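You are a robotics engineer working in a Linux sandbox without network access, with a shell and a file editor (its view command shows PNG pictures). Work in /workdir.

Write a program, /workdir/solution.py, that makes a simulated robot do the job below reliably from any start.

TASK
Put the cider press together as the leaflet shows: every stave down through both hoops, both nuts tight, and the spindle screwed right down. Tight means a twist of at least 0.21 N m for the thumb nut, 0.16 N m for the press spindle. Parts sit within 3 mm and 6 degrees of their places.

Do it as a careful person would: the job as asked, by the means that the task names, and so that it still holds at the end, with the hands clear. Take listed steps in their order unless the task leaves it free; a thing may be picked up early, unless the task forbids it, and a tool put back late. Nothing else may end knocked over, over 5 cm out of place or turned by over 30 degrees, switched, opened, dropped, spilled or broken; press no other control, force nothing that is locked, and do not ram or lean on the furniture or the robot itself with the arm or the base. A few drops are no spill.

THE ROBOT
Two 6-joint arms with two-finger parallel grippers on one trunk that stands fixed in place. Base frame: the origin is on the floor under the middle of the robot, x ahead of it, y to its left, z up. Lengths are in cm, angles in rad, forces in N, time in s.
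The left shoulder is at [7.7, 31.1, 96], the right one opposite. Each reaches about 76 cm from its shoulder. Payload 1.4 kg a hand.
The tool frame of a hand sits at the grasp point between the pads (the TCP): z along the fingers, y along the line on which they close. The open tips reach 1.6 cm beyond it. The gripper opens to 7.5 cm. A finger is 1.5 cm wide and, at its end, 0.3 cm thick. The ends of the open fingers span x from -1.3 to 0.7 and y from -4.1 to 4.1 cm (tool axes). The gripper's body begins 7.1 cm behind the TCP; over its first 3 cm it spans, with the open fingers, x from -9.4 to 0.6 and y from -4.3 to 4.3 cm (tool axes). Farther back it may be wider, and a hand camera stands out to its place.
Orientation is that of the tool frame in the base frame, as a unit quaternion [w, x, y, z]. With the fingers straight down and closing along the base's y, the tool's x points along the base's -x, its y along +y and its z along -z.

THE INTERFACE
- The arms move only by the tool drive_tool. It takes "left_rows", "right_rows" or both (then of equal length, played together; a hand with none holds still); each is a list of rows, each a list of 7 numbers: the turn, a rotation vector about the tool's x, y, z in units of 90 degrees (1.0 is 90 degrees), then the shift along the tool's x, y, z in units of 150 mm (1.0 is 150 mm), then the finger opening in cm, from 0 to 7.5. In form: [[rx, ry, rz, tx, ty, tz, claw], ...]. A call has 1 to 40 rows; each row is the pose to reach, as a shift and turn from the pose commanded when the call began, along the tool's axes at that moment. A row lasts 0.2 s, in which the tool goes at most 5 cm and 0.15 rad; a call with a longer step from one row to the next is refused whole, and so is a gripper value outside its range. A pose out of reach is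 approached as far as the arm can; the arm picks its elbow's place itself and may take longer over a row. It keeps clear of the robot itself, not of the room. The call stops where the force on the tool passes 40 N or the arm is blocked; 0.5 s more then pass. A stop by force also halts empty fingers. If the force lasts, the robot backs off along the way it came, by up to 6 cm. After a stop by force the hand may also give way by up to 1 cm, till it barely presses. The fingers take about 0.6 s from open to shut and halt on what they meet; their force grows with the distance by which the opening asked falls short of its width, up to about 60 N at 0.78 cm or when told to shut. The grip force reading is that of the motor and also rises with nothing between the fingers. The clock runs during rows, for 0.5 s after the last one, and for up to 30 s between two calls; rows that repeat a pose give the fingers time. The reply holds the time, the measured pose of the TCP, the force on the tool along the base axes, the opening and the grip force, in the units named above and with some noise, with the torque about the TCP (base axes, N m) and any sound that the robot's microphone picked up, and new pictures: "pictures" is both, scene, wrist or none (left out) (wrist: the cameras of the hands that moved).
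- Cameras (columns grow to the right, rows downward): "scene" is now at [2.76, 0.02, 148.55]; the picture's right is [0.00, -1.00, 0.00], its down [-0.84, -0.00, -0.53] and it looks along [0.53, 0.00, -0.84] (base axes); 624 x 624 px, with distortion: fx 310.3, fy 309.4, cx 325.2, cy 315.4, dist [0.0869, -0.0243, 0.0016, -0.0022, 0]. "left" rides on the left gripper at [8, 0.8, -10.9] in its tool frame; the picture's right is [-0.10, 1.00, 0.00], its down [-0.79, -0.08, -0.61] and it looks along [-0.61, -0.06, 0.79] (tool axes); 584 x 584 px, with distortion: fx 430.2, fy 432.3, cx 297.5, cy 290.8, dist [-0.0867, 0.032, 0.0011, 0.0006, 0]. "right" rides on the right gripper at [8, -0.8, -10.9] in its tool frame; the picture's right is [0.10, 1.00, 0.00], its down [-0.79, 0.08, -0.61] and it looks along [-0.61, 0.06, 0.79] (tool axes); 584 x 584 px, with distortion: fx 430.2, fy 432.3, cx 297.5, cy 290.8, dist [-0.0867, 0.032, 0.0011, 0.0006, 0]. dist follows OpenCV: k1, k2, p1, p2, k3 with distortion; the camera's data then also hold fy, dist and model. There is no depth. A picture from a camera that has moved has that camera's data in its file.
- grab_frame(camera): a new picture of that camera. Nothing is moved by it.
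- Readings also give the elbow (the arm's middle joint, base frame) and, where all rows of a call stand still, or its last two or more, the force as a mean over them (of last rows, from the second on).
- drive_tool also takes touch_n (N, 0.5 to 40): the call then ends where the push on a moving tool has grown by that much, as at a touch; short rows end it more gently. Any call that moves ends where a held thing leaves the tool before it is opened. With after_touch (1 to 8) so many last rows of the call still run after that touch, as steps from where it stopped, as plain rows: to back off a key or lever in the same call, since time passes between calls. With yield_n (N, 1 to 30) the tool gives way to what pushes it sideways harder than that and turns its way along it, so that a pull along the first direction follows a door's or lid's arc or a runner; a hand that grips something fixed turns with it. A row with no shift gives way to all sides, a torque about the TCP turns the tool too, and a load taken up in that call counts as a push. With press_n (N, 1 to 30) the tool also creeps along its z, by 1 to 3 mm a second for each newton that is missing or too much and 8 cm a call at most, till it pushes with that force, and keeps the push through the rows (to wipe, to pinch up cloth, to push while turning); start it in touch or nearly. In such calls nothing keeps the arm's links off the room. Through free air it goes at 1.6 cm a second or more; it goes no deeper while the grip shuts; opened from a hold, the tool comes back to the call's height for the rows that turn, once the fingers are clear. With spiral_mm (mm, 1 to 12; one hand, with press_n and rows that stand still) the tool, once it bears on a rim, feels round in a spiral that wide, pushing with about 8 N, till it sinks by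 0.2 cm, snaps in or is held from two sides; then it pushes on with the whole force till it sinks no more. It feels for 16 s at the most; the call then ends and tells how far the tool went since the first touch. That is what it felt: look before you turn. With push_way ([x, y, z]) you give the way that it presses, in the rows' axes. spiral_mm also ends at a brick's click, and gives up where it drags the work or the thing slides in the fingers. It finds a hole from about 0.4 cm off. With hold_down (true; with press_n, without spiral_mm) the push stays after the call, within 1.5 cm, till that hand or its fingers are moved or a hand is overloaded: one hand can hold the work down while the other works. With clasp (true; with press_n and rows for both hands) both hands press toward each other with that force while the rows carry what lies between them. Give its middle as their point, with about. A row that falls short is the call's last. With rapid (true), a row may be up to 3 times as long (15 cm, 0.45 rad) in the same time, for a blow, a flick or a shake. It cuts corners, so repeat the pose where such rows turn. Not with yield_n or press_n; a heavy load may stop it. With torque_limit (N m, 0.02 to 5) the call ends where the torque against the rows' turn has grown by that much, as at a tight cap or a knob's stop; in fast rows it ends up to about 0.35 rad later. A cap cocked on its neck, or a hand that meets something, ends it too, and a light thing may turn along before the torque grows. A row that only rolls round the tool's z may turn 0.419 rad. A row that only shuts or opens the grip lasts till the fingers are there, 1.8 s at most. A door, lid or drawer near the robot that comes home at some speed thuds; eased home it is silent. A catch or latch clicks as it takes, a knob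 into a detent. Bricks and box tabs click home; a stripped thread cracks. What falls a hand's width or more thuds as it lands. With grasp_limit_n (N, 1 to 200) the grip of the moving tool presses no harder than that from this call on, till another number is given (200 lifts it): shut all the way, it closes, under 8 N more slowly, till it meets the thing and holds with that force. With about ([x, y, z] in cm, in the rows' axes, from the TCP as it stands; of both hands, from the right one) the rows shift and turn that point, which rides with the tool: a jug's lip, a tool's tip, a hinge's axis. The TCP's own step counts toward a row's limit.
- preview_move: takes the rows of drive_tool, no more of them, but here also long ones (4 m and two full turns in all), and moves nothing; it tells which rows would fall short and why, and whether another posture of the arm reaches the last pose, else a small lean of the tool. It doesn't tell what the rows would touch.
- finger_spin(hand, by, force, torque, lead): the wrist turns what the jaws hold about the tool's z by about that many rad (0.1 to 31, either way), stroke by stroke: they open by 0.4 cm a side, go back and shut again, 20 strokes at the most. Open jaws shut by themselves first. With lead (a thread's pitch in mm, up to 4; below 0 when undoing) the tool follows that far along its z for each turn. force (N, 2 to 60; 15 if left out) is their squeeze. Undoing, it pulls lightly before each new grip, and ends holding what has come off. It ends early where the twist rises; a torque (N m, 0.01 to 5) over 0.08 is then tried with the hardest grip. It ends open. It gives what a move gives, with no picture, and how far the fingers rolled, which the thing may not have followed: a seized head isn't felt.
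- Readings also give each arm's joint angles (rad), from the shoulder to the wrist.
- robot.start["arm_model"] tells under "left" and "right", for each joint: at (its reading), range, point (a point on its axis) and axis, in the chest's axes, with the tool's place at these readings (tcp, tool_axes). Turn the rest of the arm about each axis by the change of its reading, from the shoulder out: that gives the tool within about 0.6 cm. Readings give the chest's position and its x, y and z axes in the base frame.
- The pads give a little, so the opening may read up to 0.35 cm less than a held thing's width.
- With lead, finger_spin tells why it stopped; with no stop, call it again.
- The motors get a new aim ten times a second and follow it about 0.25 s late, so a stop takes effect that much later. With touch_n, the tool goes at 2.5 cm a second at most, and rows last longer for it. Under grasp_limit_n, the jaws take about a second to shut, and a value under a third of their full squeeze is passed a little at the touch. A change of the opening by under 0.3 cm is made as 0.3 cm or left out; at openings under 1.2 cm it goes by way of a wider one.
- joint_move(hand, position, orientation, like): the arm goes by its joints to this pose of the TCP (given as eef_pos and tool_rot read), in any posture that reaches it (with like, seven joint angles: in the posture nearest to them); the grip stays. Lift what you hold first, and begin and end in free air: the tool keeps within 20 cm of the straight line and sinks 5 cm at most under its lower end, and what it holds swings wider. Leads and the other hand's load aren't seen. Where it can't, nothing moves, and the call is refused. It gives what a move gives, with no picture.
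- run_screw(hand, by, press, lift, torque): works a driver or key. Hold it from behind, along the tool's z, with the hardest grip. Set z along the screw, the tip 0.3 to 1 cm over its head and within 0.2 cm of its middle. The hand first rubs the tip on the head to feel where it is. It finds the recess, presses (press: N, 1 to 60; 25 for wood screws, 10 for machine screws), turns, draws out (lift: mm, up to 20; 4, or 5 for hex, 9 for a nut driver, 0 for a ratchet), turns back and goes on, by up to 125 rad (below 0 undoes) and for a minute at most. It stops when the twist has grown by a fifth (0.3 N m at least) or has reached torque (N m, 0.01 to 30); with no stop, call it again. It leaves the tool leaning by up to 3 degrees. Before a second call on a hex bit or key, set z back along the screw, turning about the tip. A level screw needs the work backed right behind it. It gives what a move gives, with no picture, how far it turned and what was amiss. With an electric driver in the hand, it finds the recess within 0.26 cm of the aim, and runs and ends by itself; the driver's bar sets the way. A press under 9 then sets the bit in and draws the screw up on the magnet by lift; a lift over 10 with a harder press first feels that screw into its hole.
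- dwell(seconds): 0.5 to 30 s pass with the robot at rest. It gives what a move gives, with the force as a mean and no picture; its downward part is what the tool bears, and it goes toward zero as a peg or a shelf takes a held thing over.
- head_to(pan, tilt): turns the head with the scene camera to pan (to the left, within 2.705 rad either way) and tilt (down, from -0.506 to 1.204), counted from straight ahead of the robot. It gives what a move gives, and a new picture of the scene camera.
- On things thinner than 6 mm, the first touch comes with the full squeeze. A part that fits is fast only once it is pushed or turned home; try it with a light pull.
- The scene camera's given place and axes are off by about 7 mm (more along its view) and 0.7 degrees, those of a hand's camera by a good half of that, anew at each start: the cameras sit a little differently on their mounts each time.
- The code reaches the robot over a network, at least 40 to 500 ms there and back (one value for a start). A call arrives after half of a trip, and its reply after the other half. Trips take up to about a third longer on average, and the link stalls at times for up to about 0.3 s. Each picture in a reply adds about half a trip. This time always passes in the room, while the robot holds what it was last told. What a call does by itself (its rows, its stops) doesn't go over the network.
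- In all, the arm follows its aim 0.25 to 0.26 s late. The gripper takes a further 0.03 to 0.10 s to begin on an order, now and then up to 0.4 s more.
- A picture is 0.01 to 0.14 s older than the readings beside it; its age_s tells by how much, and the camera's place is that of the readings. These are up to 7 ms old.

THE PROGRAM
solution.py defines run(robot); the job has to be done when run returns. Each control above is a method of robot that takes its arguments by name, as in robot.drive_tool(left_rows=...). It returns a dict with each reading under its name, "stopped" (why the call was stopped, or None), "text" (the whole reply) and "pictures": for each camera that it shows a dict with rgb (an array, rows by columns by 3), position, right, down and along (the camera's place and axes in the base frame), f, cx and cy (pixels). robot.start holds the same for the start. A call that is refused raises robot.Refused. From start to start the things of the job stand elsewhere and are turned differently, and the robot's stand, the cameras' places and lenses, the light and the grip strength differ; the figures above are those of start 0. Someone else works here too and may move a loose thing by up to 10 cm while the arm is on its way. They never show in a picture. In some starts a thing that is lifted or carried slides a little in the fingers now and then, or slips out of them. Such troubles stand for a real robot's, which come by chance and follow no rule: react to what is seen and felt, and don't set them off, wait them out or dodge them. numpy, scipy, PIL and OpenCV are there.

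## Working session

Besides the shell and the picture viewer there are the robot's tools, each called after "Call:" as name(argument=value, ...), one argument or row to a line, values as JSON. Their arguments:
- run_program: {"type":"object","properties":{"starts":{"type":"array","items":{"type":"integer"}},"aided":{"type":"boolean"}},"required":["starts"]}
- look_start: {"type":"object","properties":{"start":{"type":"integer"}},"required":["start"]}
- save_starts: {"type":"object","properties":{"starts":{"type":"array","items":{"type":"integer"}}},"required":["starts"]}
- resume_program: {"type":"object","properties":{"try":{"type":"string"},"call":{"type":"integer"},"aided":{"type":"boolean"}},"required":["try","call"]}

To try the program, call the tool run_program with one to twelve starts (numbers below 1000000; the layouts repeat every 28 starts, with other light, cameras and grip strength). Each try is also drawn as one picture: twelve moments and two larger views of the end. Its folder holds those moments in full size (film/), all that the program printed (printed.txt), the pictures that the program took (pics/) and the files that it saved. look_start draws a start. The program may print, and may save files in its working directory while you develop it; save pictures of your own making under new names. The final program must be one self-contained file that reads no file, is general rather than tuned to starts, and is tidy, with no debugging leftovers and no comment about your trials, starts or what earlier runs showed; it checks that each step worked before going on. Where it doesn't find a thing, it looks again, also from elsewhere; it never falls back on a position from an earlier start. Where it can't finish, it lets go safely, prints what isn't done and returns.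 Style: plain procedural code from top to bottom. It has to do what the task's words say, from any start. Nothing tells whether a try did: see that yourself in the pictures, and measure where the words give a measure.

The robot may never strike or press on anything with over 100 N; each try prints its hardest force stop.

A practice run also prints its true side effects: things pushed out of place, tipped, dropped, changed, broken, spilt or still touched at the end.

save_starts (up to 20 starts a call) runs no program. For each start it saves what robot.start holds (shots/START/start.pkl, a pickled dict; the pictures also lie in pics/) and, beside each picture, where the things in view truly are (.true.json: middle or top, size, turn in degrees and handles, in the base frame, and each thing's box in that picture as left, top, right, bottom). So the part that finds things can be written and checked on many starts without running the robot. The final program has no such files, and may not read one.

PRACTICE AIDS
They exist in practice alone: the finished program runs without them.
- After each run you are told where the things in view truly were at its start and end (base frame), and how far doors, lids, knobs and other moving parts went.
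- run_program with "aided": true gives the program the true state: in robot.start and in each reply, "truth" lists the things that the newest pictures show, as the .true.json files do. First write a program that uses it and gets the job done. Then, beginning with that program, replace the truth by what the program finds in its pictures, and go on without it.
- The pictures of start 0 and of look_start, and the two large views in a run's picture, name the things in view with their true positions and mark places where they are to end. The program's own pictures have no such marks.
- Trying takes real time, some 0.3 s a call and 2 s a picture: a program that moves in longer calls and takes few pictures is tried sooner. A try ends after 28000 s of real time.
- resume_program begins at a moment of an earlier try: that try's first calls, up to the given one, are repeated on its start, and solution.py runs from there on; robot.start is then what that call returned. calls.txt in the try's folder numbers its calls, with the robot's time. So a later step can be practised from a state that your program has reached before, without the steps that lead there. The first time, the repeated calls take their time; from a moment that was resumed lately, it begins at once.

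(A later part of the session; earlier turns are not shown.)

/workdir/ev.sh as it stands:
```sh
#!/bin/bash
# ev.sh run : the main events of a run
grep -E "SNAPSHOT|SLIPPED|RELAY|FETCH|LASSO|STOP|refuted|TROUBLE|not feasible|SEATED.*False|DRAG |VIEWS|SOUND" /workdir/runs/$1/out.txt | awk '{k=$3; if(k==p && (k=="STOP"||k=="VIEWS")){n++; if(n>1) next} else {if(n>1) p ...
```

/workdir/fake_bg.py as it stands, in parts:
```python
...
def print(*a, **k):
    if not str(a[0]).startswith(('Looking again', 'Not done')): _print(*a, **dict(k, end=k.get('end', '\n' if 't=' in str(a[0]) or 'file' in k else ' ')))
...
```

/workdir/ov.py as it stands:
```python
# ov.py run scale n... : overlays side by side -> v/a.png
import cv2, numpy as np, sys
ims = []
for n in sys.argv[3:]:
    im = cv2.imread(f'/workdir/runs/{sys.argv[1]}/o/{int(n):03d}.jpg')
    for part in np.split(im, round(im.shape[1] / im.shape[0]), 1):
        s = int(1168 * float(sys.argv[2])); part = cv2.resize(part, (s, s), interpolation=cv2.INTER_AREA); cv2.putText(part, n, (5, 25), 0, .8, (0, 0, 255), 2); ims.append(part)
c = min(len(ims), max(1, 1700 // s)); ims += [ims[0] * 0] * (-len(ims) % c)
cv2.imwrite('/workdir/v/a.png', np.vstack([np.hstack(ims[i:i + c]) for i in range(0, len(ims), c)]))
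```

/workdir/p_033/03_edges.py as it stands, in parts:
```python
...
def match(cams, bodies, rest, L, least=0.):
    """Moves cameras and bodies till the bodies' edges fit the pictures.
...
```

View /workdir/v/a.png

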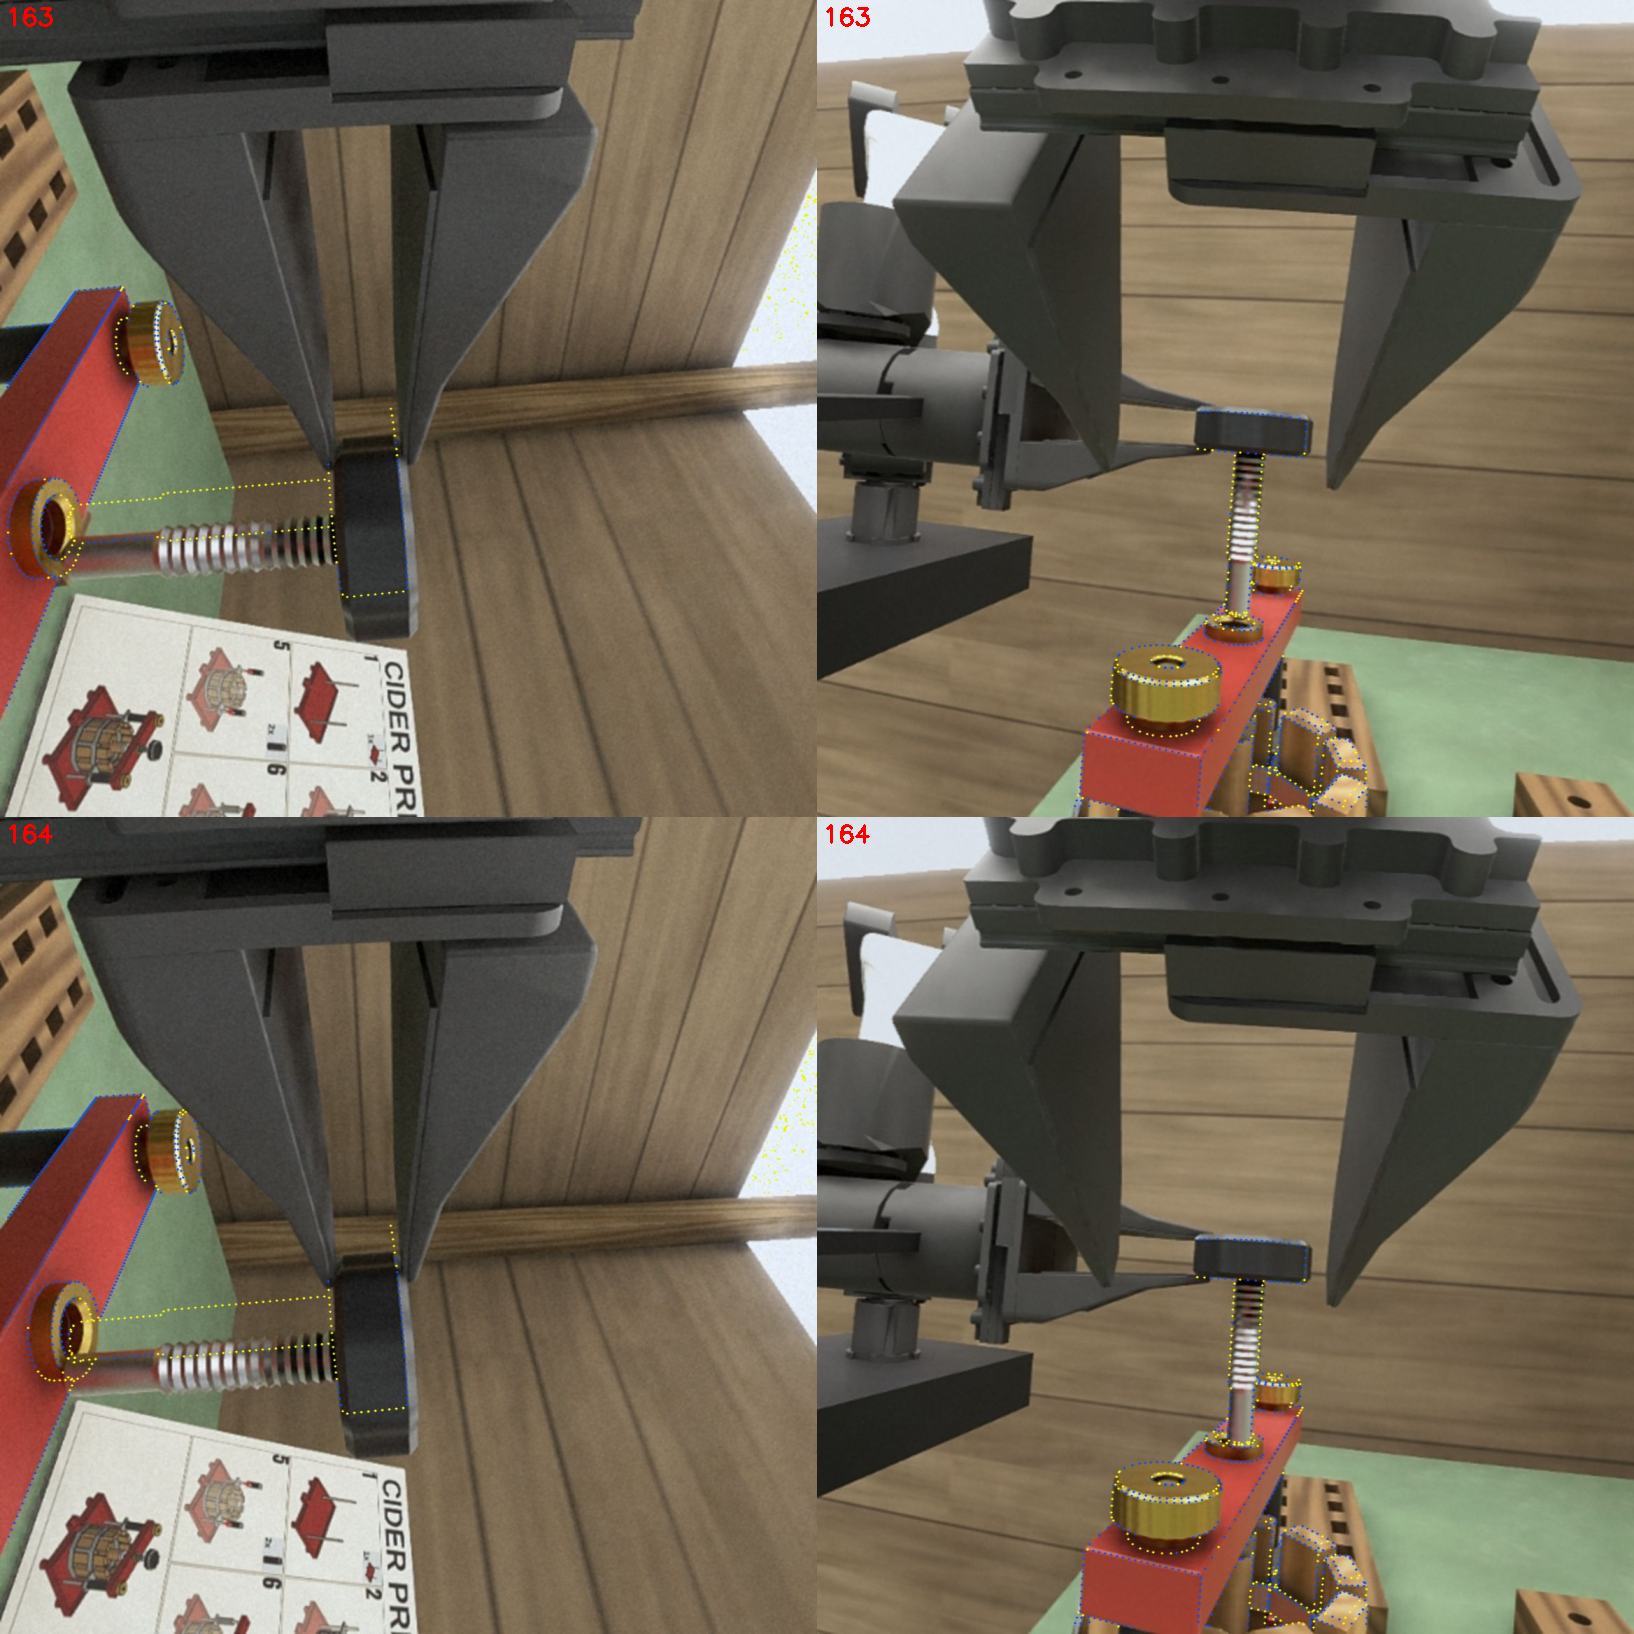

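```bash
cd /workdir && python ov.py 033_start184 .48 172 173 178 179 180 192; grep -E "^\[(781|805) " runs/033_start184/out.txt | grep -E "  spot" | awk '$(NF-3)+$(NF-2)>0.5 || $(NF-2)+$(NF-1)>0.5' | cut -c1-120 | head -30
```

```text
[781 1718]     spot spindle [42.43 19.25 75.63] yaw -11 tilt 73 0.37 0.25  1.46 
[781 1718]     spot spindle [43.73 16.11 76.34] yaw -117 tilt 90 0.26 0.11  0.10 
[781 1718]     spot spindle [44.27 15.64 75.60] yaw -109 tilt 73 0.21 0.09  -0.36 
[781 1718]     spot spindle [42.17 16.67 78.02] yaw 0 tilt 180 0.23 0.11  1.23 
[781 1718]     spot spindle [42.13 20.03 76.30] yaw 1 tilt 90 0.17 0.21  1.18 
[781 1718]     spot spindle [43.59 15.30 75.60] yaw -154 tilt 73 0.05 0.10  0.63 
[781 1718]     spot spindle [38.06 18.76 75.58] yaw 71 tilt 73 -0.23 0.05  2.85 
[781 1718]     spot spindle [42.33 19.92 76.30] yaw -6 tilt 90 0.20 0.15  1.31 
[781 1718]     spot spindle [42.35 19.45 75.65] yaw -16 tilt 77 0.37 0.31 P 1.37 no
[781 1718]     spot spindle [42.61 19.26 75.90] yaw -16 tilt 76 0.31 0.26 P 1.33 no
[781 1718]     spot spindle [42.35 19.44 75.66] yaw 2 tilt 78 0.37 0.31 P 1.34 no
[781 1718]     spot spindle [42.60 19.28 75.90] yaw -12 tilt 76 0.32 0.27 P 1.34 no
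[781 1718]     spot spindle [42.37 16.02 78.54] yaw 110 tilt 165 0.27 0.10 P 1.21 no
[781 1718]     spot spindle [41.27 16.61 78.89] yaw 100 tilt 164 0.25 0.11 P 1.16 no
[781 1718]     spot spindle [42.83 16.64 79.15] yaw -108 tilt 149 0.05 0.08 P 2.13 no
[781 1718]     spot spindle [43.00 17.34 78.19] yaw 109 tilt 168 0.28 0.07 P 0.90 no
[781 1718]     spot spindle [43.64 15.95 78.23] yaw -120 tilt 123 0.11 0.09 P 2.09 no
[781 1718]     spot spindle [42.58 19.46 75.89] yaw -15 tilt 81 0.31 0.27 P 1.28 no
[805 1793]     spot spindle [44.27 21.92 75.61] yaw 18 tilt 73 0.45 0.25  0.11 
[805 1793]     spot spindle [43.89 22.46 76.34] yaw 23 tilt 90 0.31 0.19  0.06 
[805 1793]     spot spindle [47.33 17.28 76.33] yaw -142 tilt 90 0.18 0.12  -0.44 
[805 1793]     spot spindle [45.37 19.98 78.05] yaw 0 tilt 180 0.26 0.11  -0.08 
[805 1793]     spot spindle [45.59 16.66 75.61] yaw -170 tilt 73 0.12 0.10  0.33 
[805 1793]     spot spindle [45.62 15.24 76.29] yaw -179 tilt 90 0.05 0.10  -0.03 
[805 1793]     spot spindle [44.26 21.90 75.64] yaw 18 tilt 73 0.44 0.25  0.12 
[805 1793]     spot spindle [44.28 21.83 75.60] yaw 15 tilt 76 0.46 0.28 P 0.14 
[805 1793]     spot spindle [44.25 21.88 75.46] yaw 31 tilt 75 0.46 0.26 P 0.01 
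[805 1793]     spot spindle [44.29 21.84 75.59] yaw 9 tilt 76 0.46 0.28 P 0.06 
[805 1793]     spot spindle [44.23 21.84 75.62] yaw 23 tilt 76 0.45 0.27 P 0.10 
[805 1793]     spot spindle [44.23 21.85 75.65] yaw 20 tilt 76 0.44 0.28 P 0.06 
```

View /workdir/v/a.png

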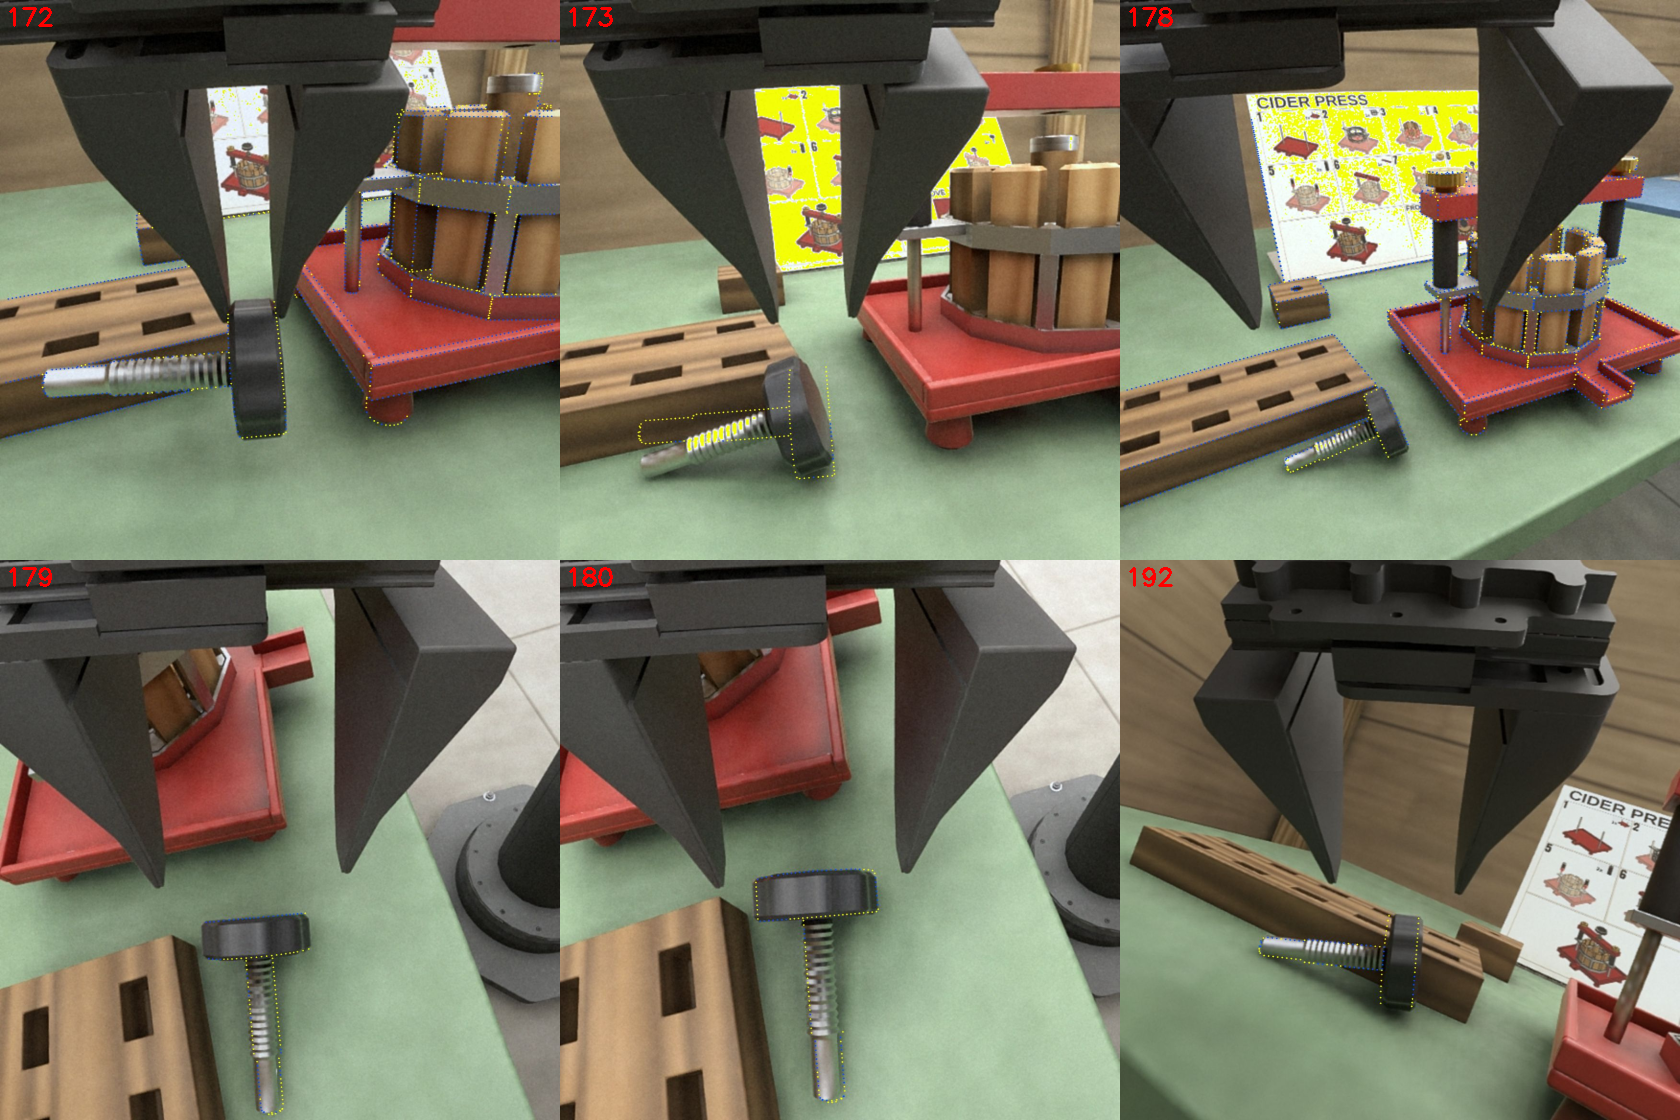

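```bash
cd /workdir && for s in 151 154 142 171 174 176 178 181; do echo == $s; ./ev.sh 033_start$s 110 | grep -v -E "SNAPSHOT|VIEWS [0-9]+ pan|DRAG " | head -30; grep -E "at grip" runs/033_start$s/out.txt | awk -F'[][()]' '{split($4,a," "); split($6,f," "); if (a[1]^2+a[2]^2+a[3]^2>.3^2 || f[3]>12) print "   grip:", $0}' | cut -c1-120; grep -E "\] width" runs/033_start$s/out.txt | awk '{if (($4+.1-$5)^2>.45^2) print "   miss:", $0}'; done
```

```text
== 151
[509 1089] STOP (right) right hand out of reach, approached as far as the arm can ((-2.10 -0.40 -1.20))
[511 1091] STOP (right) right hand out of reach, approached as far as the arm can ((-2.00 -0.10 -1.00))
   ... 2 more
[516 1096]   VIEWS 1 sleeve (right) (((39.10 -32.50 86.00) 0) ((4.80 -64.00 76.80) 0))
[814 1804] RELAY spindle right 0.47 [56.78 -28.33 76.27] [9.79 -81.34 76.29]
   grip: [521 1108] at grip sleeve [0.06 0.42 -0.23 0.01 -0.01 -0.02] (0.80 1.60 0.40)
   grip: [544 1154] at grip beam [0.14 -0.06 0.28 -0.00 -0.01 0.00] (6.40 0.00 -1.50)
   grip: [568 1198] at grip nut [0.27 -0.04 -0.14 -0.00 -0.01 -0.01] (0.70 0.10 12.40)
   grip: [591 1241] at grip nut [0.29 -0.07 0.05 -0.00 -0.01 -0.00] (0.30 -0.30 1.20)
   grip: [833 1853] at grip spindle [0.25 -0.02 0.34 -0.00 -0.00 0.00] (0.90 1.00 3.40)
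== 154
[39 76] LASSO nut (right 0.63)
[60 122] RELAY plunger right 0.92 [48.40 -34.05 74.01] [46.97 -41.28 74.00]
[142 358] RELAY spindle right 0.10 [73.72 -1.19 76.30] [58.29 -38.10 76.29]
[159 424]   VIEWS 6 spindle (right right) ()
[552 1244] RELAY beam left 0.43 [68.59 25.20 73.98] [52.72 17.44 76.72]
[564 1276]   VIEWS 7 beam (left left) (((68.90 25.10 75.10) 0))
[564 1276] RELAY beam left 0.33 [68.57 25.01 73.92] [51.95 11.26 76.74]
[606 1375] SEATED beam False (0.10 1.92 0.00)
[659 1460] SEATED beam False (0.09 1.93 0.00)
   grip: [193 512] at grip stave [0.25 0.04 0.28 0.00 -0.02 0.00] (-2.50 -1.80 0.10)
   grip: [557 1263] at grip beam [0.32 -0.16 0.48 -0.00 -0.01 0.00] (-8.40 -0.10 5.40)
   grip: [569 1303] at grip beam [0.34 0.05 0.50 -0.00 -0.02 -0.00] (-5.30 1.50 4.70)
   grip: [664 1470] at grip beam [0.09 0.13 0.39 0.02 -0.01 0.00] (2.70 -0.80 0.40)
   grip: [692 1517] at grip nut [0.31 0.40 -0.15 0.01 -0.01 -0.00] (-0.50 1.20 -0.30)
   grip: [714 1554] at grip nut [0.25 0.17 -0.04 0.00 -0.01 0.00] (-3.50 1.70 0.80)
   grip: [933 2122] at grip spindle [-0.03 -0.01 0.33 0.00 0.00 0.00] (-3.30 -0.20 4.10)
   miss: [558 1265] width 0.00 2.40 5.20 38.30
== 142
[49 83] RELAY beam left 0.56 [63.80 27.05 74.01] [55.51 52.96 74.00]
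[650 1302] TROUBLE Traceback (most recent call last):
[656 1322]   VIEWS 5 nut (right left) ()
[681 1377] TROUBLE Traceback (most recent call last):
[687 1396]   VIEWS 6 nut (right left) ()
[729 1513] TROUBLE Traceback (most recent call last):
[735 1533]   VIEWS 7 nut (left right) ()
   grip: [54 107] at grip beam [-0.03 -0.14 0.52 0.00 -0.00 -0.00] (-3.90 -0.80 5.60)
   grip: [166 387] at grip stave [0.49 0.15 0.32 0.01 -0.01 -0.00] (1.20 -0.50 1.70)
== 171
[53 102] STOP (right) right hand out of reach, approached as far as the arm can ((-3.50 -4.50 -1.90))
[198 388]   VIEWS 3 stave (left left) ()
[751 1398] RELAY spindle left 0.14 [62.45 15.02 76.29] [40.58 -29.56 76.29]
[753 1407] RELAY spindle left 0.01 [61.24 15.01 76.29] [38.26 -15.54 76.29]
[760 1420] STOP (left) stopped in row 3 (left hand): the held thing left the tool; the commanded pose is now t
[760 1420] SLIPPED spindle [61.08 15.13 76.34] 1.64 0.00
[765 1429]   VIEWS 4 spindle (left left) ()
[765 1429] RELAY spindle left -0.06 [60.49 14.87 76.28] [63.22 38.09 76.29]
[784 1471]   VIEWS 5 spindle (left left) ()
   grip: [136 272] at grip stave [0.22 0.19 0.59 0.01 -0.01 0.00] (-2.50 -3.90 0.50)
   grip: [789 1485] at grip spindle [-0.05 -0.03 0.36 0.00 -0.00 0.01] (2.50 0.00 4.50)
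== 174
[41 88] RELAY plunger right 0.92 [43.77 -14.11 74.00] [51.91 -42.10 74.00]
[54 142] RELAY spindle left 0.62 [62.77 9.17 76.29] [60.99 39.05 76.29]
[71 184]   VIEWS 1 spindle (left left) ()
   grip: [155 430] at grip stave [0.49 0.23 0.36 0.01 -0.02 -0.00] (-4.20 -2.80 0.20)
   grip: [433 1029] at grip sleeve [0.20 0.00 0.23 0.00 -0.01 0.00] (-1.00 0.40 0.40)
== 176
[44 93] RELAY plunger left 0.92 [50.06 13.61 74.01] [52.76 52.78 74.00]
   ... 1 more
[520 1235] SEATED beam False (0.10 1.92 0.00)
[761 1873] RELAY spindle left -0.04 [66.86 19.87 76.29] [53.57 53.74 76.29]
[770 1897]   VIEWS 8 spindle (left left) ()
[770 1897] RELAY spindle left -0.16 [65.32 19.92 76.25] [47.63 56.82 76.29]
== 178
[43 72] RELAY plunger right 0.92 [48.66 -1.20 74.00] [56.42 -38.88 74.00]
[57 120] RELAY spindle left 0.62 [59.97 2.07 76.29] [64.50 37.19 76.29]
[70 150] RELAY sleeve right 0.92 [48.06 -13.45 74.01] [55.57 -29.56 74.00]
[83 201] RELAY nut right 0.81 [54.25 -21.02 74.00] [46.11 -22.42 74.00]
[274 656]   VIEWS 6 stave (left left) ()
[314 758] refuted sleeve 0.14 34
[314 758]   VIEWS 9 stave (right left) ()
   ... 4 more
[500 1105] refuted stave 0.00 85
[502 1109]   VIEWS 14 stave (left left) (((60.20 21.90 75.10) 90))
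[502 1109]   VIEWS 15 stave (left left) (((60.20 21.90 75.10) 90))
[524 1152] RELAY stave left 0.10 [55.83 22.56 75.16] [48.17 37.30 83.00]
[651 1379] RELAY beam left 0.39 [73.72 25.67 74.01] [52.76 28.59 76.78]
   grip: [216 556] at grip stave [0.08 0.19 0.48 0.01 -0.00 0.00] (-1.30 -0.40 0.70)
   grip: [656 1393] at grip beam [0.53 -0.01 0.54 -0.00 -0.03 -0.00] (3.80 0.00 1.40)
== 181
   grip: [111 261] at grip stave [0.26 0.35 0.51 0.02 -0.01 0.00] (-1.50 -3.20 0.00)
```

```bash
cd /workdir && grep -E "^\[(26[0-9]|27[0-9]|30[0-9]|31[0-9]|32[0-9]) " runs/033_start178/out.txt | grep -v -E "truth-b|  spot" | cut -c1-130 | head -70; grep -E "^\[(19[0-9]) " runs/033_start171/out.txt | grep -v -E "truth-b|  spot" | cut -c1-130 | head
```

```text
[260 630] near stave (0.04 6.64 0.00)
[261 634] felt stave (0.02 5.25 0.00) (-0.40 0.30 0.70)
[263 634]   see74 r+l sta:203/0.53 pan:498/0.50 hoo:1538/0.63 sta:29/0.55 |u|=1.2
[263 634] in stave (0.04 5.28 0.00) True
[264 638] down stave (0.05 0.11 0.00) (0.00 -0.80 0.80)
[268 642]   see75 l+r sta:170/0.49 pan:570/0.52 hoo:2058/0.63 sta:147/0.56 |u|=2.6
[268 642] SEATED stave True (0.02 0.02 0.00)
[268 642] PLAN stave left 0.41 2.30 1.80 67.39
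[270 647]   see76 l sta:0/0.00 rac:49/0.74 sta:11/0.44 sta:56/0.39 sta:149/0.59 sta:78/0.40 sta:173/0.40 sta:129/0.46 |u|=1.6
[270 647]   see77 l sta:0/0.00 rac:49/0.74 sta:10/0.48 sta:56/0.39 sta:149/0.59 sta:78/0.40 sta:173/0.40 sta:129/0.46 |u|=1.2
[270 647]   see78 l sta:0/0.00 rac:49/0.74 sta:11/0.44 sta:56/0.39 sta:149/0.59 sta:78/0.40 sta:173/0.40 sta:129/0.46 |u|=1.6
[272 651]   see79 l lea:63/0.11 pan:249/0.50 rac:228/0.72 sta:61/0.51 sta:32/0.35 sta:68/0.49 sta:33/0.39 sta:73/0.56 sta:81/0.49 
[274 656]   see80 l lea:0/0.00 rac:85/0.57 sta:89/0.48 sta:10/0.62 sta:91/0.43 sta:80/0.53 sta:66/0.42 bea:226/0.77 spi:70/0.74 |u
[274 656]   VIEWS 6 stave (left left) ()
[274 656]   see81 l sta:82/0.47 rac:72/0.67 sta:88/0.48 sta:10/0.62 sta:91/0.43 sta:80/0.54 sta:66/0.42 bea:226/0.77 spi:71/0.73 |
[274 656] PLAN stave left 0.40 2.30 1.80 64.89
[276 664]   see82 l sta:93/0.51 rac:190/0.70 sta:98/0.50 sta:96/0.51 sta:33/0.13 sta:130/0.52 sta:71/0.40 sta:134/0.47 |u|=1.2
[278 667]   see83 l sta:105/0.49 rac:173/0.68 sta:108/0.49 sta:106/0.51 sta:55/0.32 sta:150/0.51 sta:80/0.38 sta:133/0.44 |u|=1.7
[279 670] at grip stave [-0.02 0.06 -0.07 -0.00 0.00 -0.00] (-1.60 1.20 1.00)
[300 724] width 2.21 2.30 4.10 52.30
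[304 735]   see95 l sta:157/0.52 pan:11/0.21 |u|=0.5
[304 735]   see96 l sta:157/0.52 pan:9/0.22 |u|=0.2
[304 735]   see97 l sta:158/0.52 pan:35/0.06 |u|=0.1
[304 735]   see98 l sta:157/0.52 pan:9/0.22 |u|=0.2
[306 742]   see99 l sta:28/0.52 lea:72/0.03 sta:203/0.68 sta:119/0.56 sta:188/0.50 sta:163/0.63 bea:47/0.79 |u|=2.1
[310 748]   see100 l sta:0/0.00 |u|=0.0
[310 748]   see101 l sta:0/0.00 |u|=0.0
[310 748]   see102 l sta:0/0.00 |u|=0.0
[312 753]   see103 r lea:181/0.14 rac:104/0.71 sta:61/0.53 sta:60/0.49 sta:57/0.40 sta:42/0.60 sta:24/0.44 bea:88/0.54 blo:55/0.49
[314 758]   see104 l lea:80/0.01 plu:60/0.48 sle:33/0.13 sle:11/0.45 nut:12/0.53 nut:37/0.47 |u|=1.7
[314 758]   see105 l sle:34/0.14 |u|=0.0
[314 758] refuted sleeve 0.14 34
[314 758]   VIEWS 8 pan (right left) (((52.00 -6.10 83.00) 0))
[314 758]   see106 l pan:537/0.57 hoo:951/0.63 sta:58/0.47 sta:44/0.53 lea:80/0.01 plu:54/0.52 sle:11/0.44 nut:12/0.54 nut:23/0.60
[314 758]   VIEWS 9 stave (right left) ()
[314 758]   see107 l sta:0/0.00 lea:80/0.01 pan:536/0.57 sta:58/0.47 sta:44/0.53 hoo:954/0.63 plu:54/0.53 sle:11/0.44 nut:12/0.53 
[314 758]   VIEWS 10 sleeve (right left) (((55.10 -48.10 76.80) 0) ((54.70 -29.20 76.80) 0))
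[316 775]   see108 r lea:85/0.26 pan:373/0.48 rac:6/0.58 sta:6/0.16 sta:36/0.43 sta:57/0.45 sta:38/0.58 sta:3/0.05 hoo:757/0.59 be
[318 779]   see109 r lea:134/0.23 pan:208/0.56 sta:52/0.44 hoo:292/0.71 plu:111/0.68 sle:46/0.78 nut:51/0.60 |u|=0.9
[318 779]   VIEWS 11 sleeve (right right) (((55.10 -48.10 76.80) 0) ((54.70 -29.20 76.80) 0))
[318 779]   see110 r sle:59/0.81 lea:134/0.22 pan:208/0.56 sta:52/0.45 hoo:292/0.71 plu:111/0.69 sle:46/0.78 nut:51/0.60 |u|=0.6
[318 779] PLAN stave left 0.38 2.30 1.80 65.04
[320 787]   see111 l sta:92/0.47 rac:130/0.72 sta:71/0.52 sta:98/0.51 sta:97/0.55 sta:83/0.33 |u|=1.1
[322 789]   see112 l sta:106/0.46 rac:125/0.72 sta:1/0.60 sta:109/0.56 sta:108/0.55 sta:107/0.34 |u|=2.2
[323 792] at grip stave [-0.06 -0.06 0.05 0.00 -0.00 0.00] (-1.40 -0.40 0.80)
[324 793] width 2.21 2.30 5.10 51.90
[328 804]   see113 l sta:153/0.54 pan:30/0.26 |u|=1.2
[328 804]   see114 l sta:153/0.54 pan:30/0.26 |u|=0.2
[328 804]   see115 l sta:152/0.54 pan:30/0.26 |u|=0.8
[328 804]   see116 l sta:153/0.54 pan:30/0.26 |u|=0.1
[190 361]   see52 l+r sta:161/0.47 pan:757/0.49 hoo:2102/0.63 sta:104/0.40 sta:127/0.50 |u|=2.8
[190 361] SEATED stave True (0.01 0.02 0.00)
[190 361] PLAN stave right 0.71 1.20 0.00 67.58
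[193 372]   see53 r sta:0/0.00 rac:74/0.74 sta:107/0.41 sta:99/0.44 sta:55/0.46 |u|=2.0
[193 372]   see54 r sta:0/0.00 rac:75/0.73 sta:107/0.41 sta:101/0.44 sta:57/0.46 |u|=1.0
[193 372]   see55 r sta:0/0.00 rac:74/0.74 sta:107/0.41 sta:99/0.44 sta:55/0.46 |u|=2.0
[196 383]   see56 l lea:31/0.23 rac:161/0.67 sta:89/0.42 sta:76/0.40 sta:83/0.42 sta:38/0.23 sta:23/0.43 sta:69/0.42 bea:277/0.77 
[198 388]   see57 l lea:41/0.56 pan:351/0.48 rac:160/0.64 sta:74/0.55 sta:5/0.55 sta:11/0.50 sta:90/0.49 sta:95/0.41 sta:86/0.47 s
[198 388]   VIEWS 3 stave (left left) ()
[198 388]   see58 l sta:81/0.53 lea:41/0.57 pan:350/0.48 rac:145/0.71 sta:74/0.55 sta:5/0.57 sta:11/0.50 sta:90/0.49 sta:95/0.41 s
```

```bash
cd /workdir && grep -E "^\[(28[0-9]|29[0-9]|30[0-9]|310|32[4-9]|33[0-9]|34[0-5]) " runs/033_start178/out.txt | grep -v -E "truth-b|  spot" | cut -c1-110 | head -60; python ov.py 033_start178 .48 95 99 100 113 
```

```text
[280 671] width 2.21 2.30 4.10 52.00
[284 683]   see84 l sta:161/0.51 pan:34/0.08 |u|=0.4
[284 683]   see85 l sta:161/0.51 pan:35/0.08 |u|=0.2
[284 683]   see86 l sta:151/0.48 pan:35/0.08 |u|=0.5
[284 683]   see87 l sta:151/0.48 pan:42/0.07 |u|=0.5
[286 691]   see88 l sta:159/0.45 lea:122/0.05 rac:20/0.32 sta:73/0.50 sta:97/0.72 sta:68/0.74 bea:18/0.86 plu:
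[290 697]   see89 l sta:100/0.51 |u|=1.6
[292 702]   see90 r lea:148/0.14 rac:110/0.72 sta:72/0.44 sta:71/0.54 sta:6/0.42 sta:62/0.49 bea:89/0.67 blo:6
[294 706]   see91 r lea:55/0.24 rac:79/0.58 sta:50/0.39 sta:24/0.38 sta:1/0.05 sta:55/0.48 sta:3/0.29 bea:75/0
[294 706]   VIEWS 7 pan (right right) (((52.00 -6.10 83.00) 0))
[294 706]   see92 r pan:473/0.54 hoo:1241/0.68 sta:46/0.45 sta:64/0.39 lea:55/0.22 rac:62/0.70 sta:50/0.39 sta
[294 706] PLAN stave left 0.35 2.30 1.80 64.93
[296 718]   see93 l sta:92/0.47 rac:163/0.73 sta:99/0.52 sta:98/0.49 sta:96/0.56 sta:33/0.39 sta:128/0.50 |u|=
[298 720]   see94 l sta:104/0.44 rac:165/0.74 sta:110/0.51 sta:108/0.51 sta:106/0.54 sta:67/0.47 sta:147/0.42 
[299 723] at grip stave [-0.05 0.02 -0.02 -0.01 0.00 0.00] (-2.30 -0.90 0.90)
[300 724] width 2.21 2.30 4.10 52.30
[304 735]   see95 l sta:157/0.52 pan:11/0.21 |u|=0.5
[304 735]   see96 l sta:157/0.52 pan:9/0.22 |u|=0.2
[304 735]   see97 l sta:158/0.52 pan:35/0.06 |u|=0.1
[304 735]   see98 l sta:157/0.52 pan:9/0.22 |u|=0.2
[306 742]   see99 l sta:28/0.52 lea:72/0.03 sta:203/0.68 sta:119/0.56 sta:188/0.50 sta:163/0.63 bea:47/0.79 |u
[310 748]   see100 l sta:0/0.00 |u|=0.0
[310 748]   see101 l sta:0/0.00 |u|=0.0
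[310 748]   see102 l sta:0/0.00 |u|=0.0
[324 793] width 2.21 2.30 5.10 51.90
[328 804]   see113 l sta:153/0.54 pan:30/0.26 |u|=1.2
[328 804]   see114 l sta:153/0.54 pan:30/0.26 |u|=0.2
[328 804]   see115 l sta:152/0.54 pan:30/0.26 |u|=0.8
[328 804]   see116 l sta:153/0.54 pan:30/0.26 |u|=0.1
[330 812]   see117 l sta:28/0.65 lea:161/0.05 sta:117/0.46 sta:235/0.60 sta:255/0.63 sta:159/0.56 sta:85/0.60 
[334 819]   see118 l sta:0/0.00 |u|=0.0
[334 819]   see119 l sta:0/0.00 |u|=0.0
[334 819]   see120 l sta:0/0.00 |u|=0.0
[336 824]   see121 r lea:78/0.18 rac:114/0.74 sta:73/0.47 sta:73/0.52 sta:8/0.35 sta:57/0.41 bea:127/0.61 blo:
[338 827]   see122 r lea:70/0.28 rac:77/0.49 sta:46/0.29 sta:33/0.43 sta:11/0.28 sta:54/0.34 sta:4/0.10 bea:65
[338 827]   VIEWS 12 pan (right right) (((52.00 -6.10 83.00) 0))
[338 827]   see123 r pan:560/0.55 hoo:994/0.64 sta:44/0.50 sta:64/0.43 lea:70/0.28 rac:56/0.67 sta:46/0.29 sta
[338 827]   VIEWS 13 stave (right right) ()
[338 827]   see124 r sta:26/0.29 lea:70/0.29 pan:560/0.55 rac:56/0.67 sta:46/0.29 sta:44/0.50 sta:33/0.43 sta:
[338 827] PLAN stave left 0.26 1.20 0.00 52.43
[340 842]   see125 l sta:82/0.61 |u|=0.7
[342 844]   see126 l sta:83/0.61 |u|=2.3
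[343 847] at grip stave [-0.12 0.02 0.10 -0.00 0.00 0.00] (-3.30 0.20 0.50)
[344 848] width 1.12 1.20 4.00 51.80[ WARN:0@0.045] global loadsave.cpp:275 findDecoder imread_('/workdir/runs/033_start178/o/100.jpg'): can't open/read file: check file path/integrity
Traceback (most recent call last):
  File "/workdir/ov.py", line 6, in <module>
    for part in np.split(im, round(im.shape[1] / im.shape[0]), 1):
                                   ^^^^^^^^
AttributeError: 'NoneType' object has no attribute 'shape'
```

View /workdir/v/a.png

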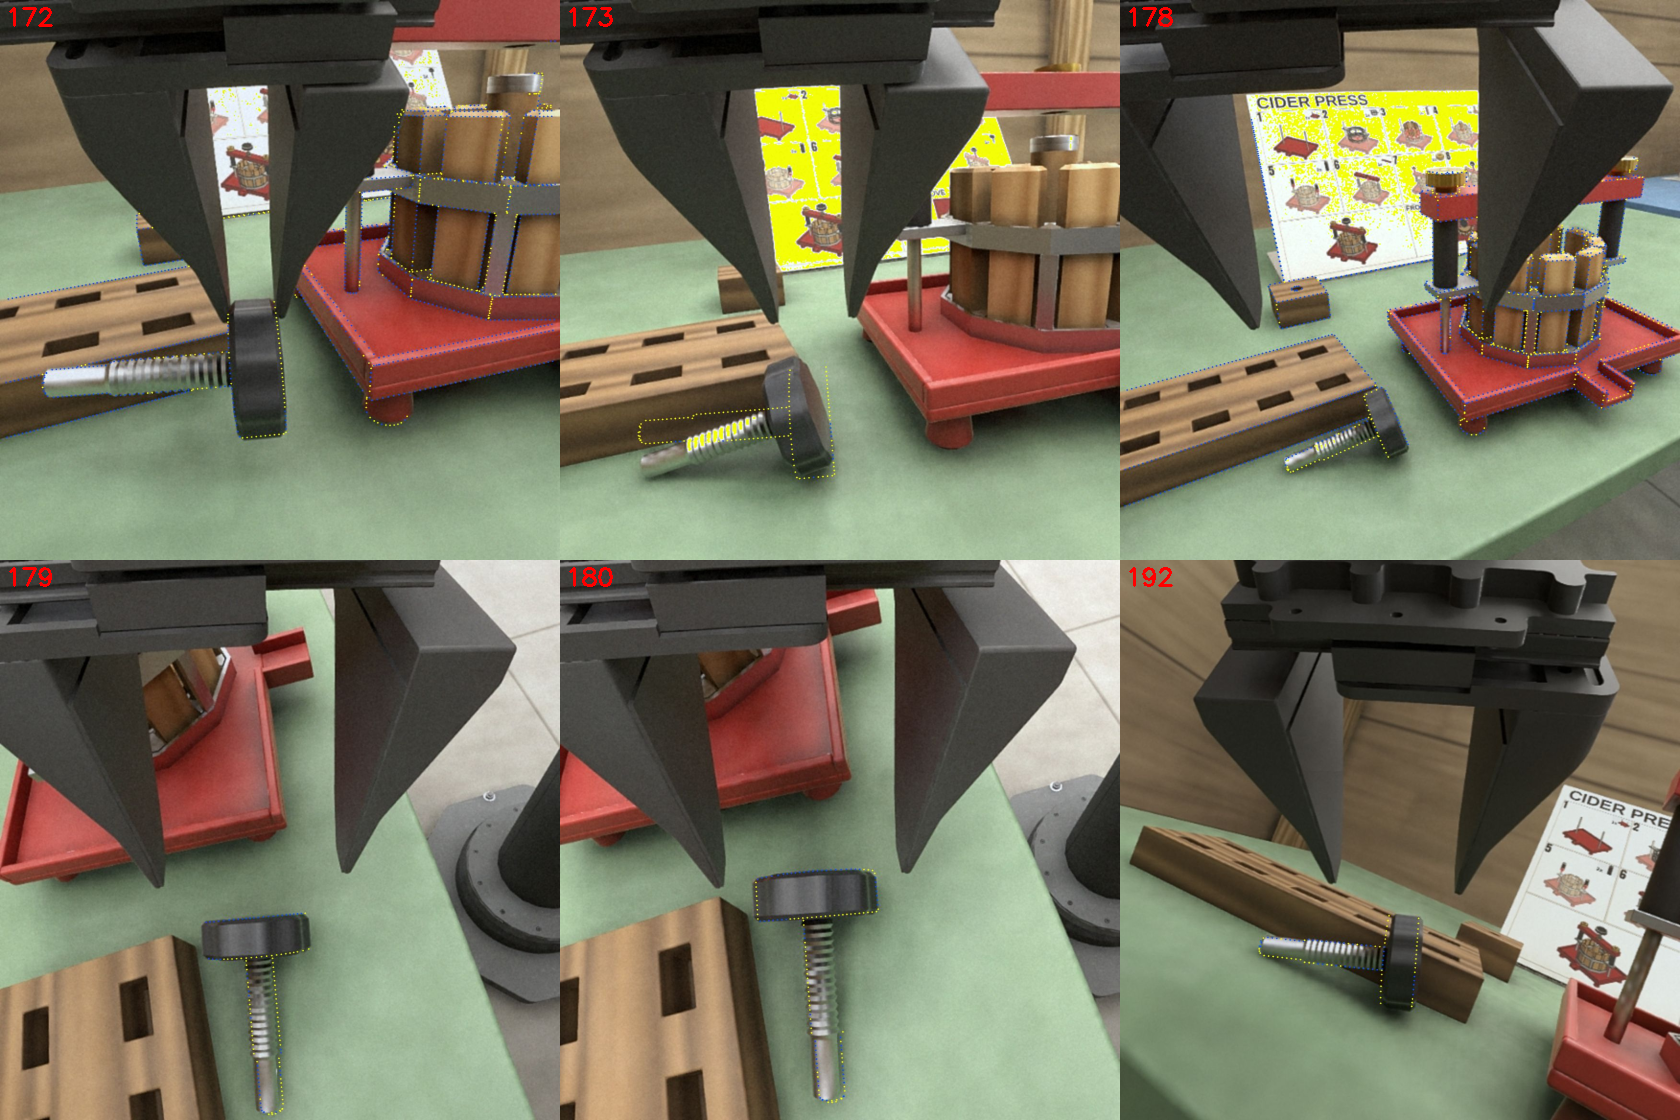

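```bash
cd /workdir && python - <<'EOF'
import glob, re, collections, numpy as np
W = collections.defaultdict(list)
for f in sorted(glob.glob('runs/033*/out.txt')) + sorted(glob.glob('runs/029*/out.txt')):
    L = [l for l in open(f) if 'truth-b' not in l]
    single = []
    for i, l in enumerate(L):
        m = re.match(r'\[(\d+) \d+\] (over|in) (\w+)', l)
        if m:
            s = L[i - 1].split()
            if 'see' in s[2]:
                n, w = s[4].split(':')[1].split('/'); W[m[3]].append(float(w))
                if '+' not in s[3] and m[2] == 'over': single.append((m[1], m[3], sum(int(x.split(':')[1].split('/')[0]) for x in s[5:-1])))
    print(f[5:17], single)
for k, v in W.items(): print(k, len(v), np.percentile(v, [0, 5, 25, 50, 75, 100]).round(2))
EOF
grep -E "^\[(50[0-9]|51[0-9]|52[0-2]) " runs/033_start151/out.txt | grep -v -E "truth-b|  spot" | cut -c1-130 | head -30
```

```text
033_start142 []
033_start144 []
033_start151 [('63', 'hoop', 145), ('343', 'stave', 1525), ('550', 'beam', 863)]
033_start154 [('317', 'stave', 464), ('340', 'stave', 792)]
033_start168 []
033_start171 []
033_start174 []
033_start176 []
033_start178 []
033_start181 []
033_start183 []
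033_start184 []
029_start142 []
029_start144 []
029_start145 []
029_start147 []
029_start151 []
029_start154 []
029_start166 []
029_start168 []
hoop 34 [0.57 0.58 0.59 0.62 0.62 0.65]
stave 446 [0.35 0.41 0.47 0.51 0.55 0.65]
plunger 32 [0.47 0.5  0.52 0.56 0.58 0.62]
sleeve 60 [0.51 0.55 0.59 0.64 0.68 0.76]
beam 52 [0.5  0.54 0.58 0.61 0.64 0.7 ]
nut 66 [0.34 0.36 0.42 0.48 0.53 0.62]
spindle 32 [0.44 0.45 0.46 0.58 0.66 0.79]
[500 1073] down sleeve (0.10 0.15 0.00) (-0.50 1.10 0.60)
[504 1077]   see144 l+r sle:135/0.46 pan:435/0.50 hoo:821/0.47 sta:116/0.46 sta:32/0.27 sta:147/0.53 sta:50/0.33 sta:58/0.40 sta:1
[504 1077] SEATED sleeve True (0.02 0.06 0.00)
[504 1077] PLAN sleeve right 0.79 1.96 0.00 22.10
[506 1082]   see145 r sle:59/0.00 |u|=0.0
[506 1082]   see146 r sle:59/0.00 |u|=0.0
[506 1082]   see147 r sle:59/0.00 |u|=0.0
[508 1086]   see148 r lea:54/0.39 pan:184/0.46 sta:24/0.35 sta:8/0.14 sta:50/0.57 sta:8/0.64 sta:47/0.53 sta:17/0.28 hoo:247/0.34 
[509 1086] newkey right hand out of reach, approached as far as the arm can row 3 (row 3: the arm would meet the robot's body; sho
[509 1089] STOP (right) right hand out of reach, approached as far as the arm can ((-2.10 -0.40 -1.20))
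[511 1091] STOP (right) right hand out of reach, approached as far as the arm can ((-2.00 -0.10 -1.00))
[513 1093] STOP (right) right hand out of reach, approached as far as the arm can ((-1.10 -1.80 -1.50))
[515 1096] STOP (right) right hand out of reach, approached as far as the arm can ((0.50 -2.40 2.10))
[516 1096]   VIEWS 1 sleeve (right) (((39.10 -32.50 86.00) 0) ((4.80 -64.00 76.80) 0))
[516 1096] PLAN sleeve right 0.82 1.96 0.00 22.10
[518 1102]   see149 r sle:90/0.72 |u|=0.4
[520 1105]   see150 r sle:107/0.75 |u|=0.3
[521 1108] at grip sleeve [0.06 0.42 -0.23 0.01 -0.01 -0.02] (0.80 1.60 0.40)
[522 1110] width 1.83 1.96 4.76 58.30
```

```bash
cd /workdir && grep -h "newkey.*out of reach" runs/033*/out.txt runs/029*/out.txt | cut -c1-250; grep -n -i "would meet" runs/033_start151/calls.txt runs/033_start171/calls.txt | head -5 | cut -c1-400; sed -n 505,515p runs/033_start151/calls.txt | cut -c1-250; grep -E "^\[(5[0-6]) " runs/033_start171/out.txt | grep -v -E "truth-b|  spot" | cut -c1-130; ls runs/033_start151
```

```text
[509 1086] newkey right hand out of reach, approached as far as the arm can row 3 (row 3: the arm would meet the robot's body; short by 0.6 cm and 0.157 rad
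[53 100] newkey right hand out of reach, approached as far as the arm can row 6 (row 6: the arm would meet the other arm; short by 3.1 cm and 0.105 rad)
[123 305] newkey right hand out of reach, approached as far as the arm can row 3 (row 3: the arm would meet the other arm; short by 0.9 cm and 0.0 rad)
[56 147] newkey left hand out of reach, approached as far as the arm can row 3 (row 3: the arm would meet the other arm; short by 0.8 cm and 0.0 rad)
[29 56] newkey right hand out of reach, approached as far as the arm can row 2 (row 2: joint 4 at its end (1 is at the shoulder); short by 0.4 cm and 0.0
[89 213] newkey right hand out of reach, approached as far as the arm can row 23 (row 23: the arm would meet the other arm; short by 0.7 cm and 0.052 rad)
[90 218] newkey left hand out of reach, approached as far as the arm can row 1 (row 1: the arm would meet the other arm; short by 0.3 cm and 0.0 rad)
505 1082.0 s drive_tool
506 1082.3 s grab_frame
507 1086.5 s drive_tool
508 1086.8 s grab_frame
509 1088.8 s drive_tool
510 1089.8 s drive_tool
511 1091.1 s drive_tool
512 1092.1 s drive_tool
513 1093.4 s drive_tool
514 1094.4 s drive_tool
515 1095.5 s drive_tool
[53 100] newkey right hand out of reach, approached as far as the arm can row 6 (row 6: the arm would meet the other arm; short by
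[53 102] STOP (right) right hand out of reach, approached as far as the arm can ((-3.50 -4.50 -1.90))
calls.txt
film
film.png
o
out.txt
pics
printed.txt
snap_beam.pkl
snap_end.pkl
snap_hoop.pkl
snap_nut.pkl
snap_pan.pkl
snap_plunger.pkl
snap_sleeve.pkl
snap_spindle.pkl
snap_stave.pkl
snap_survey.pkl
snap_tight.pkl
solution.py
views1.pkl
```

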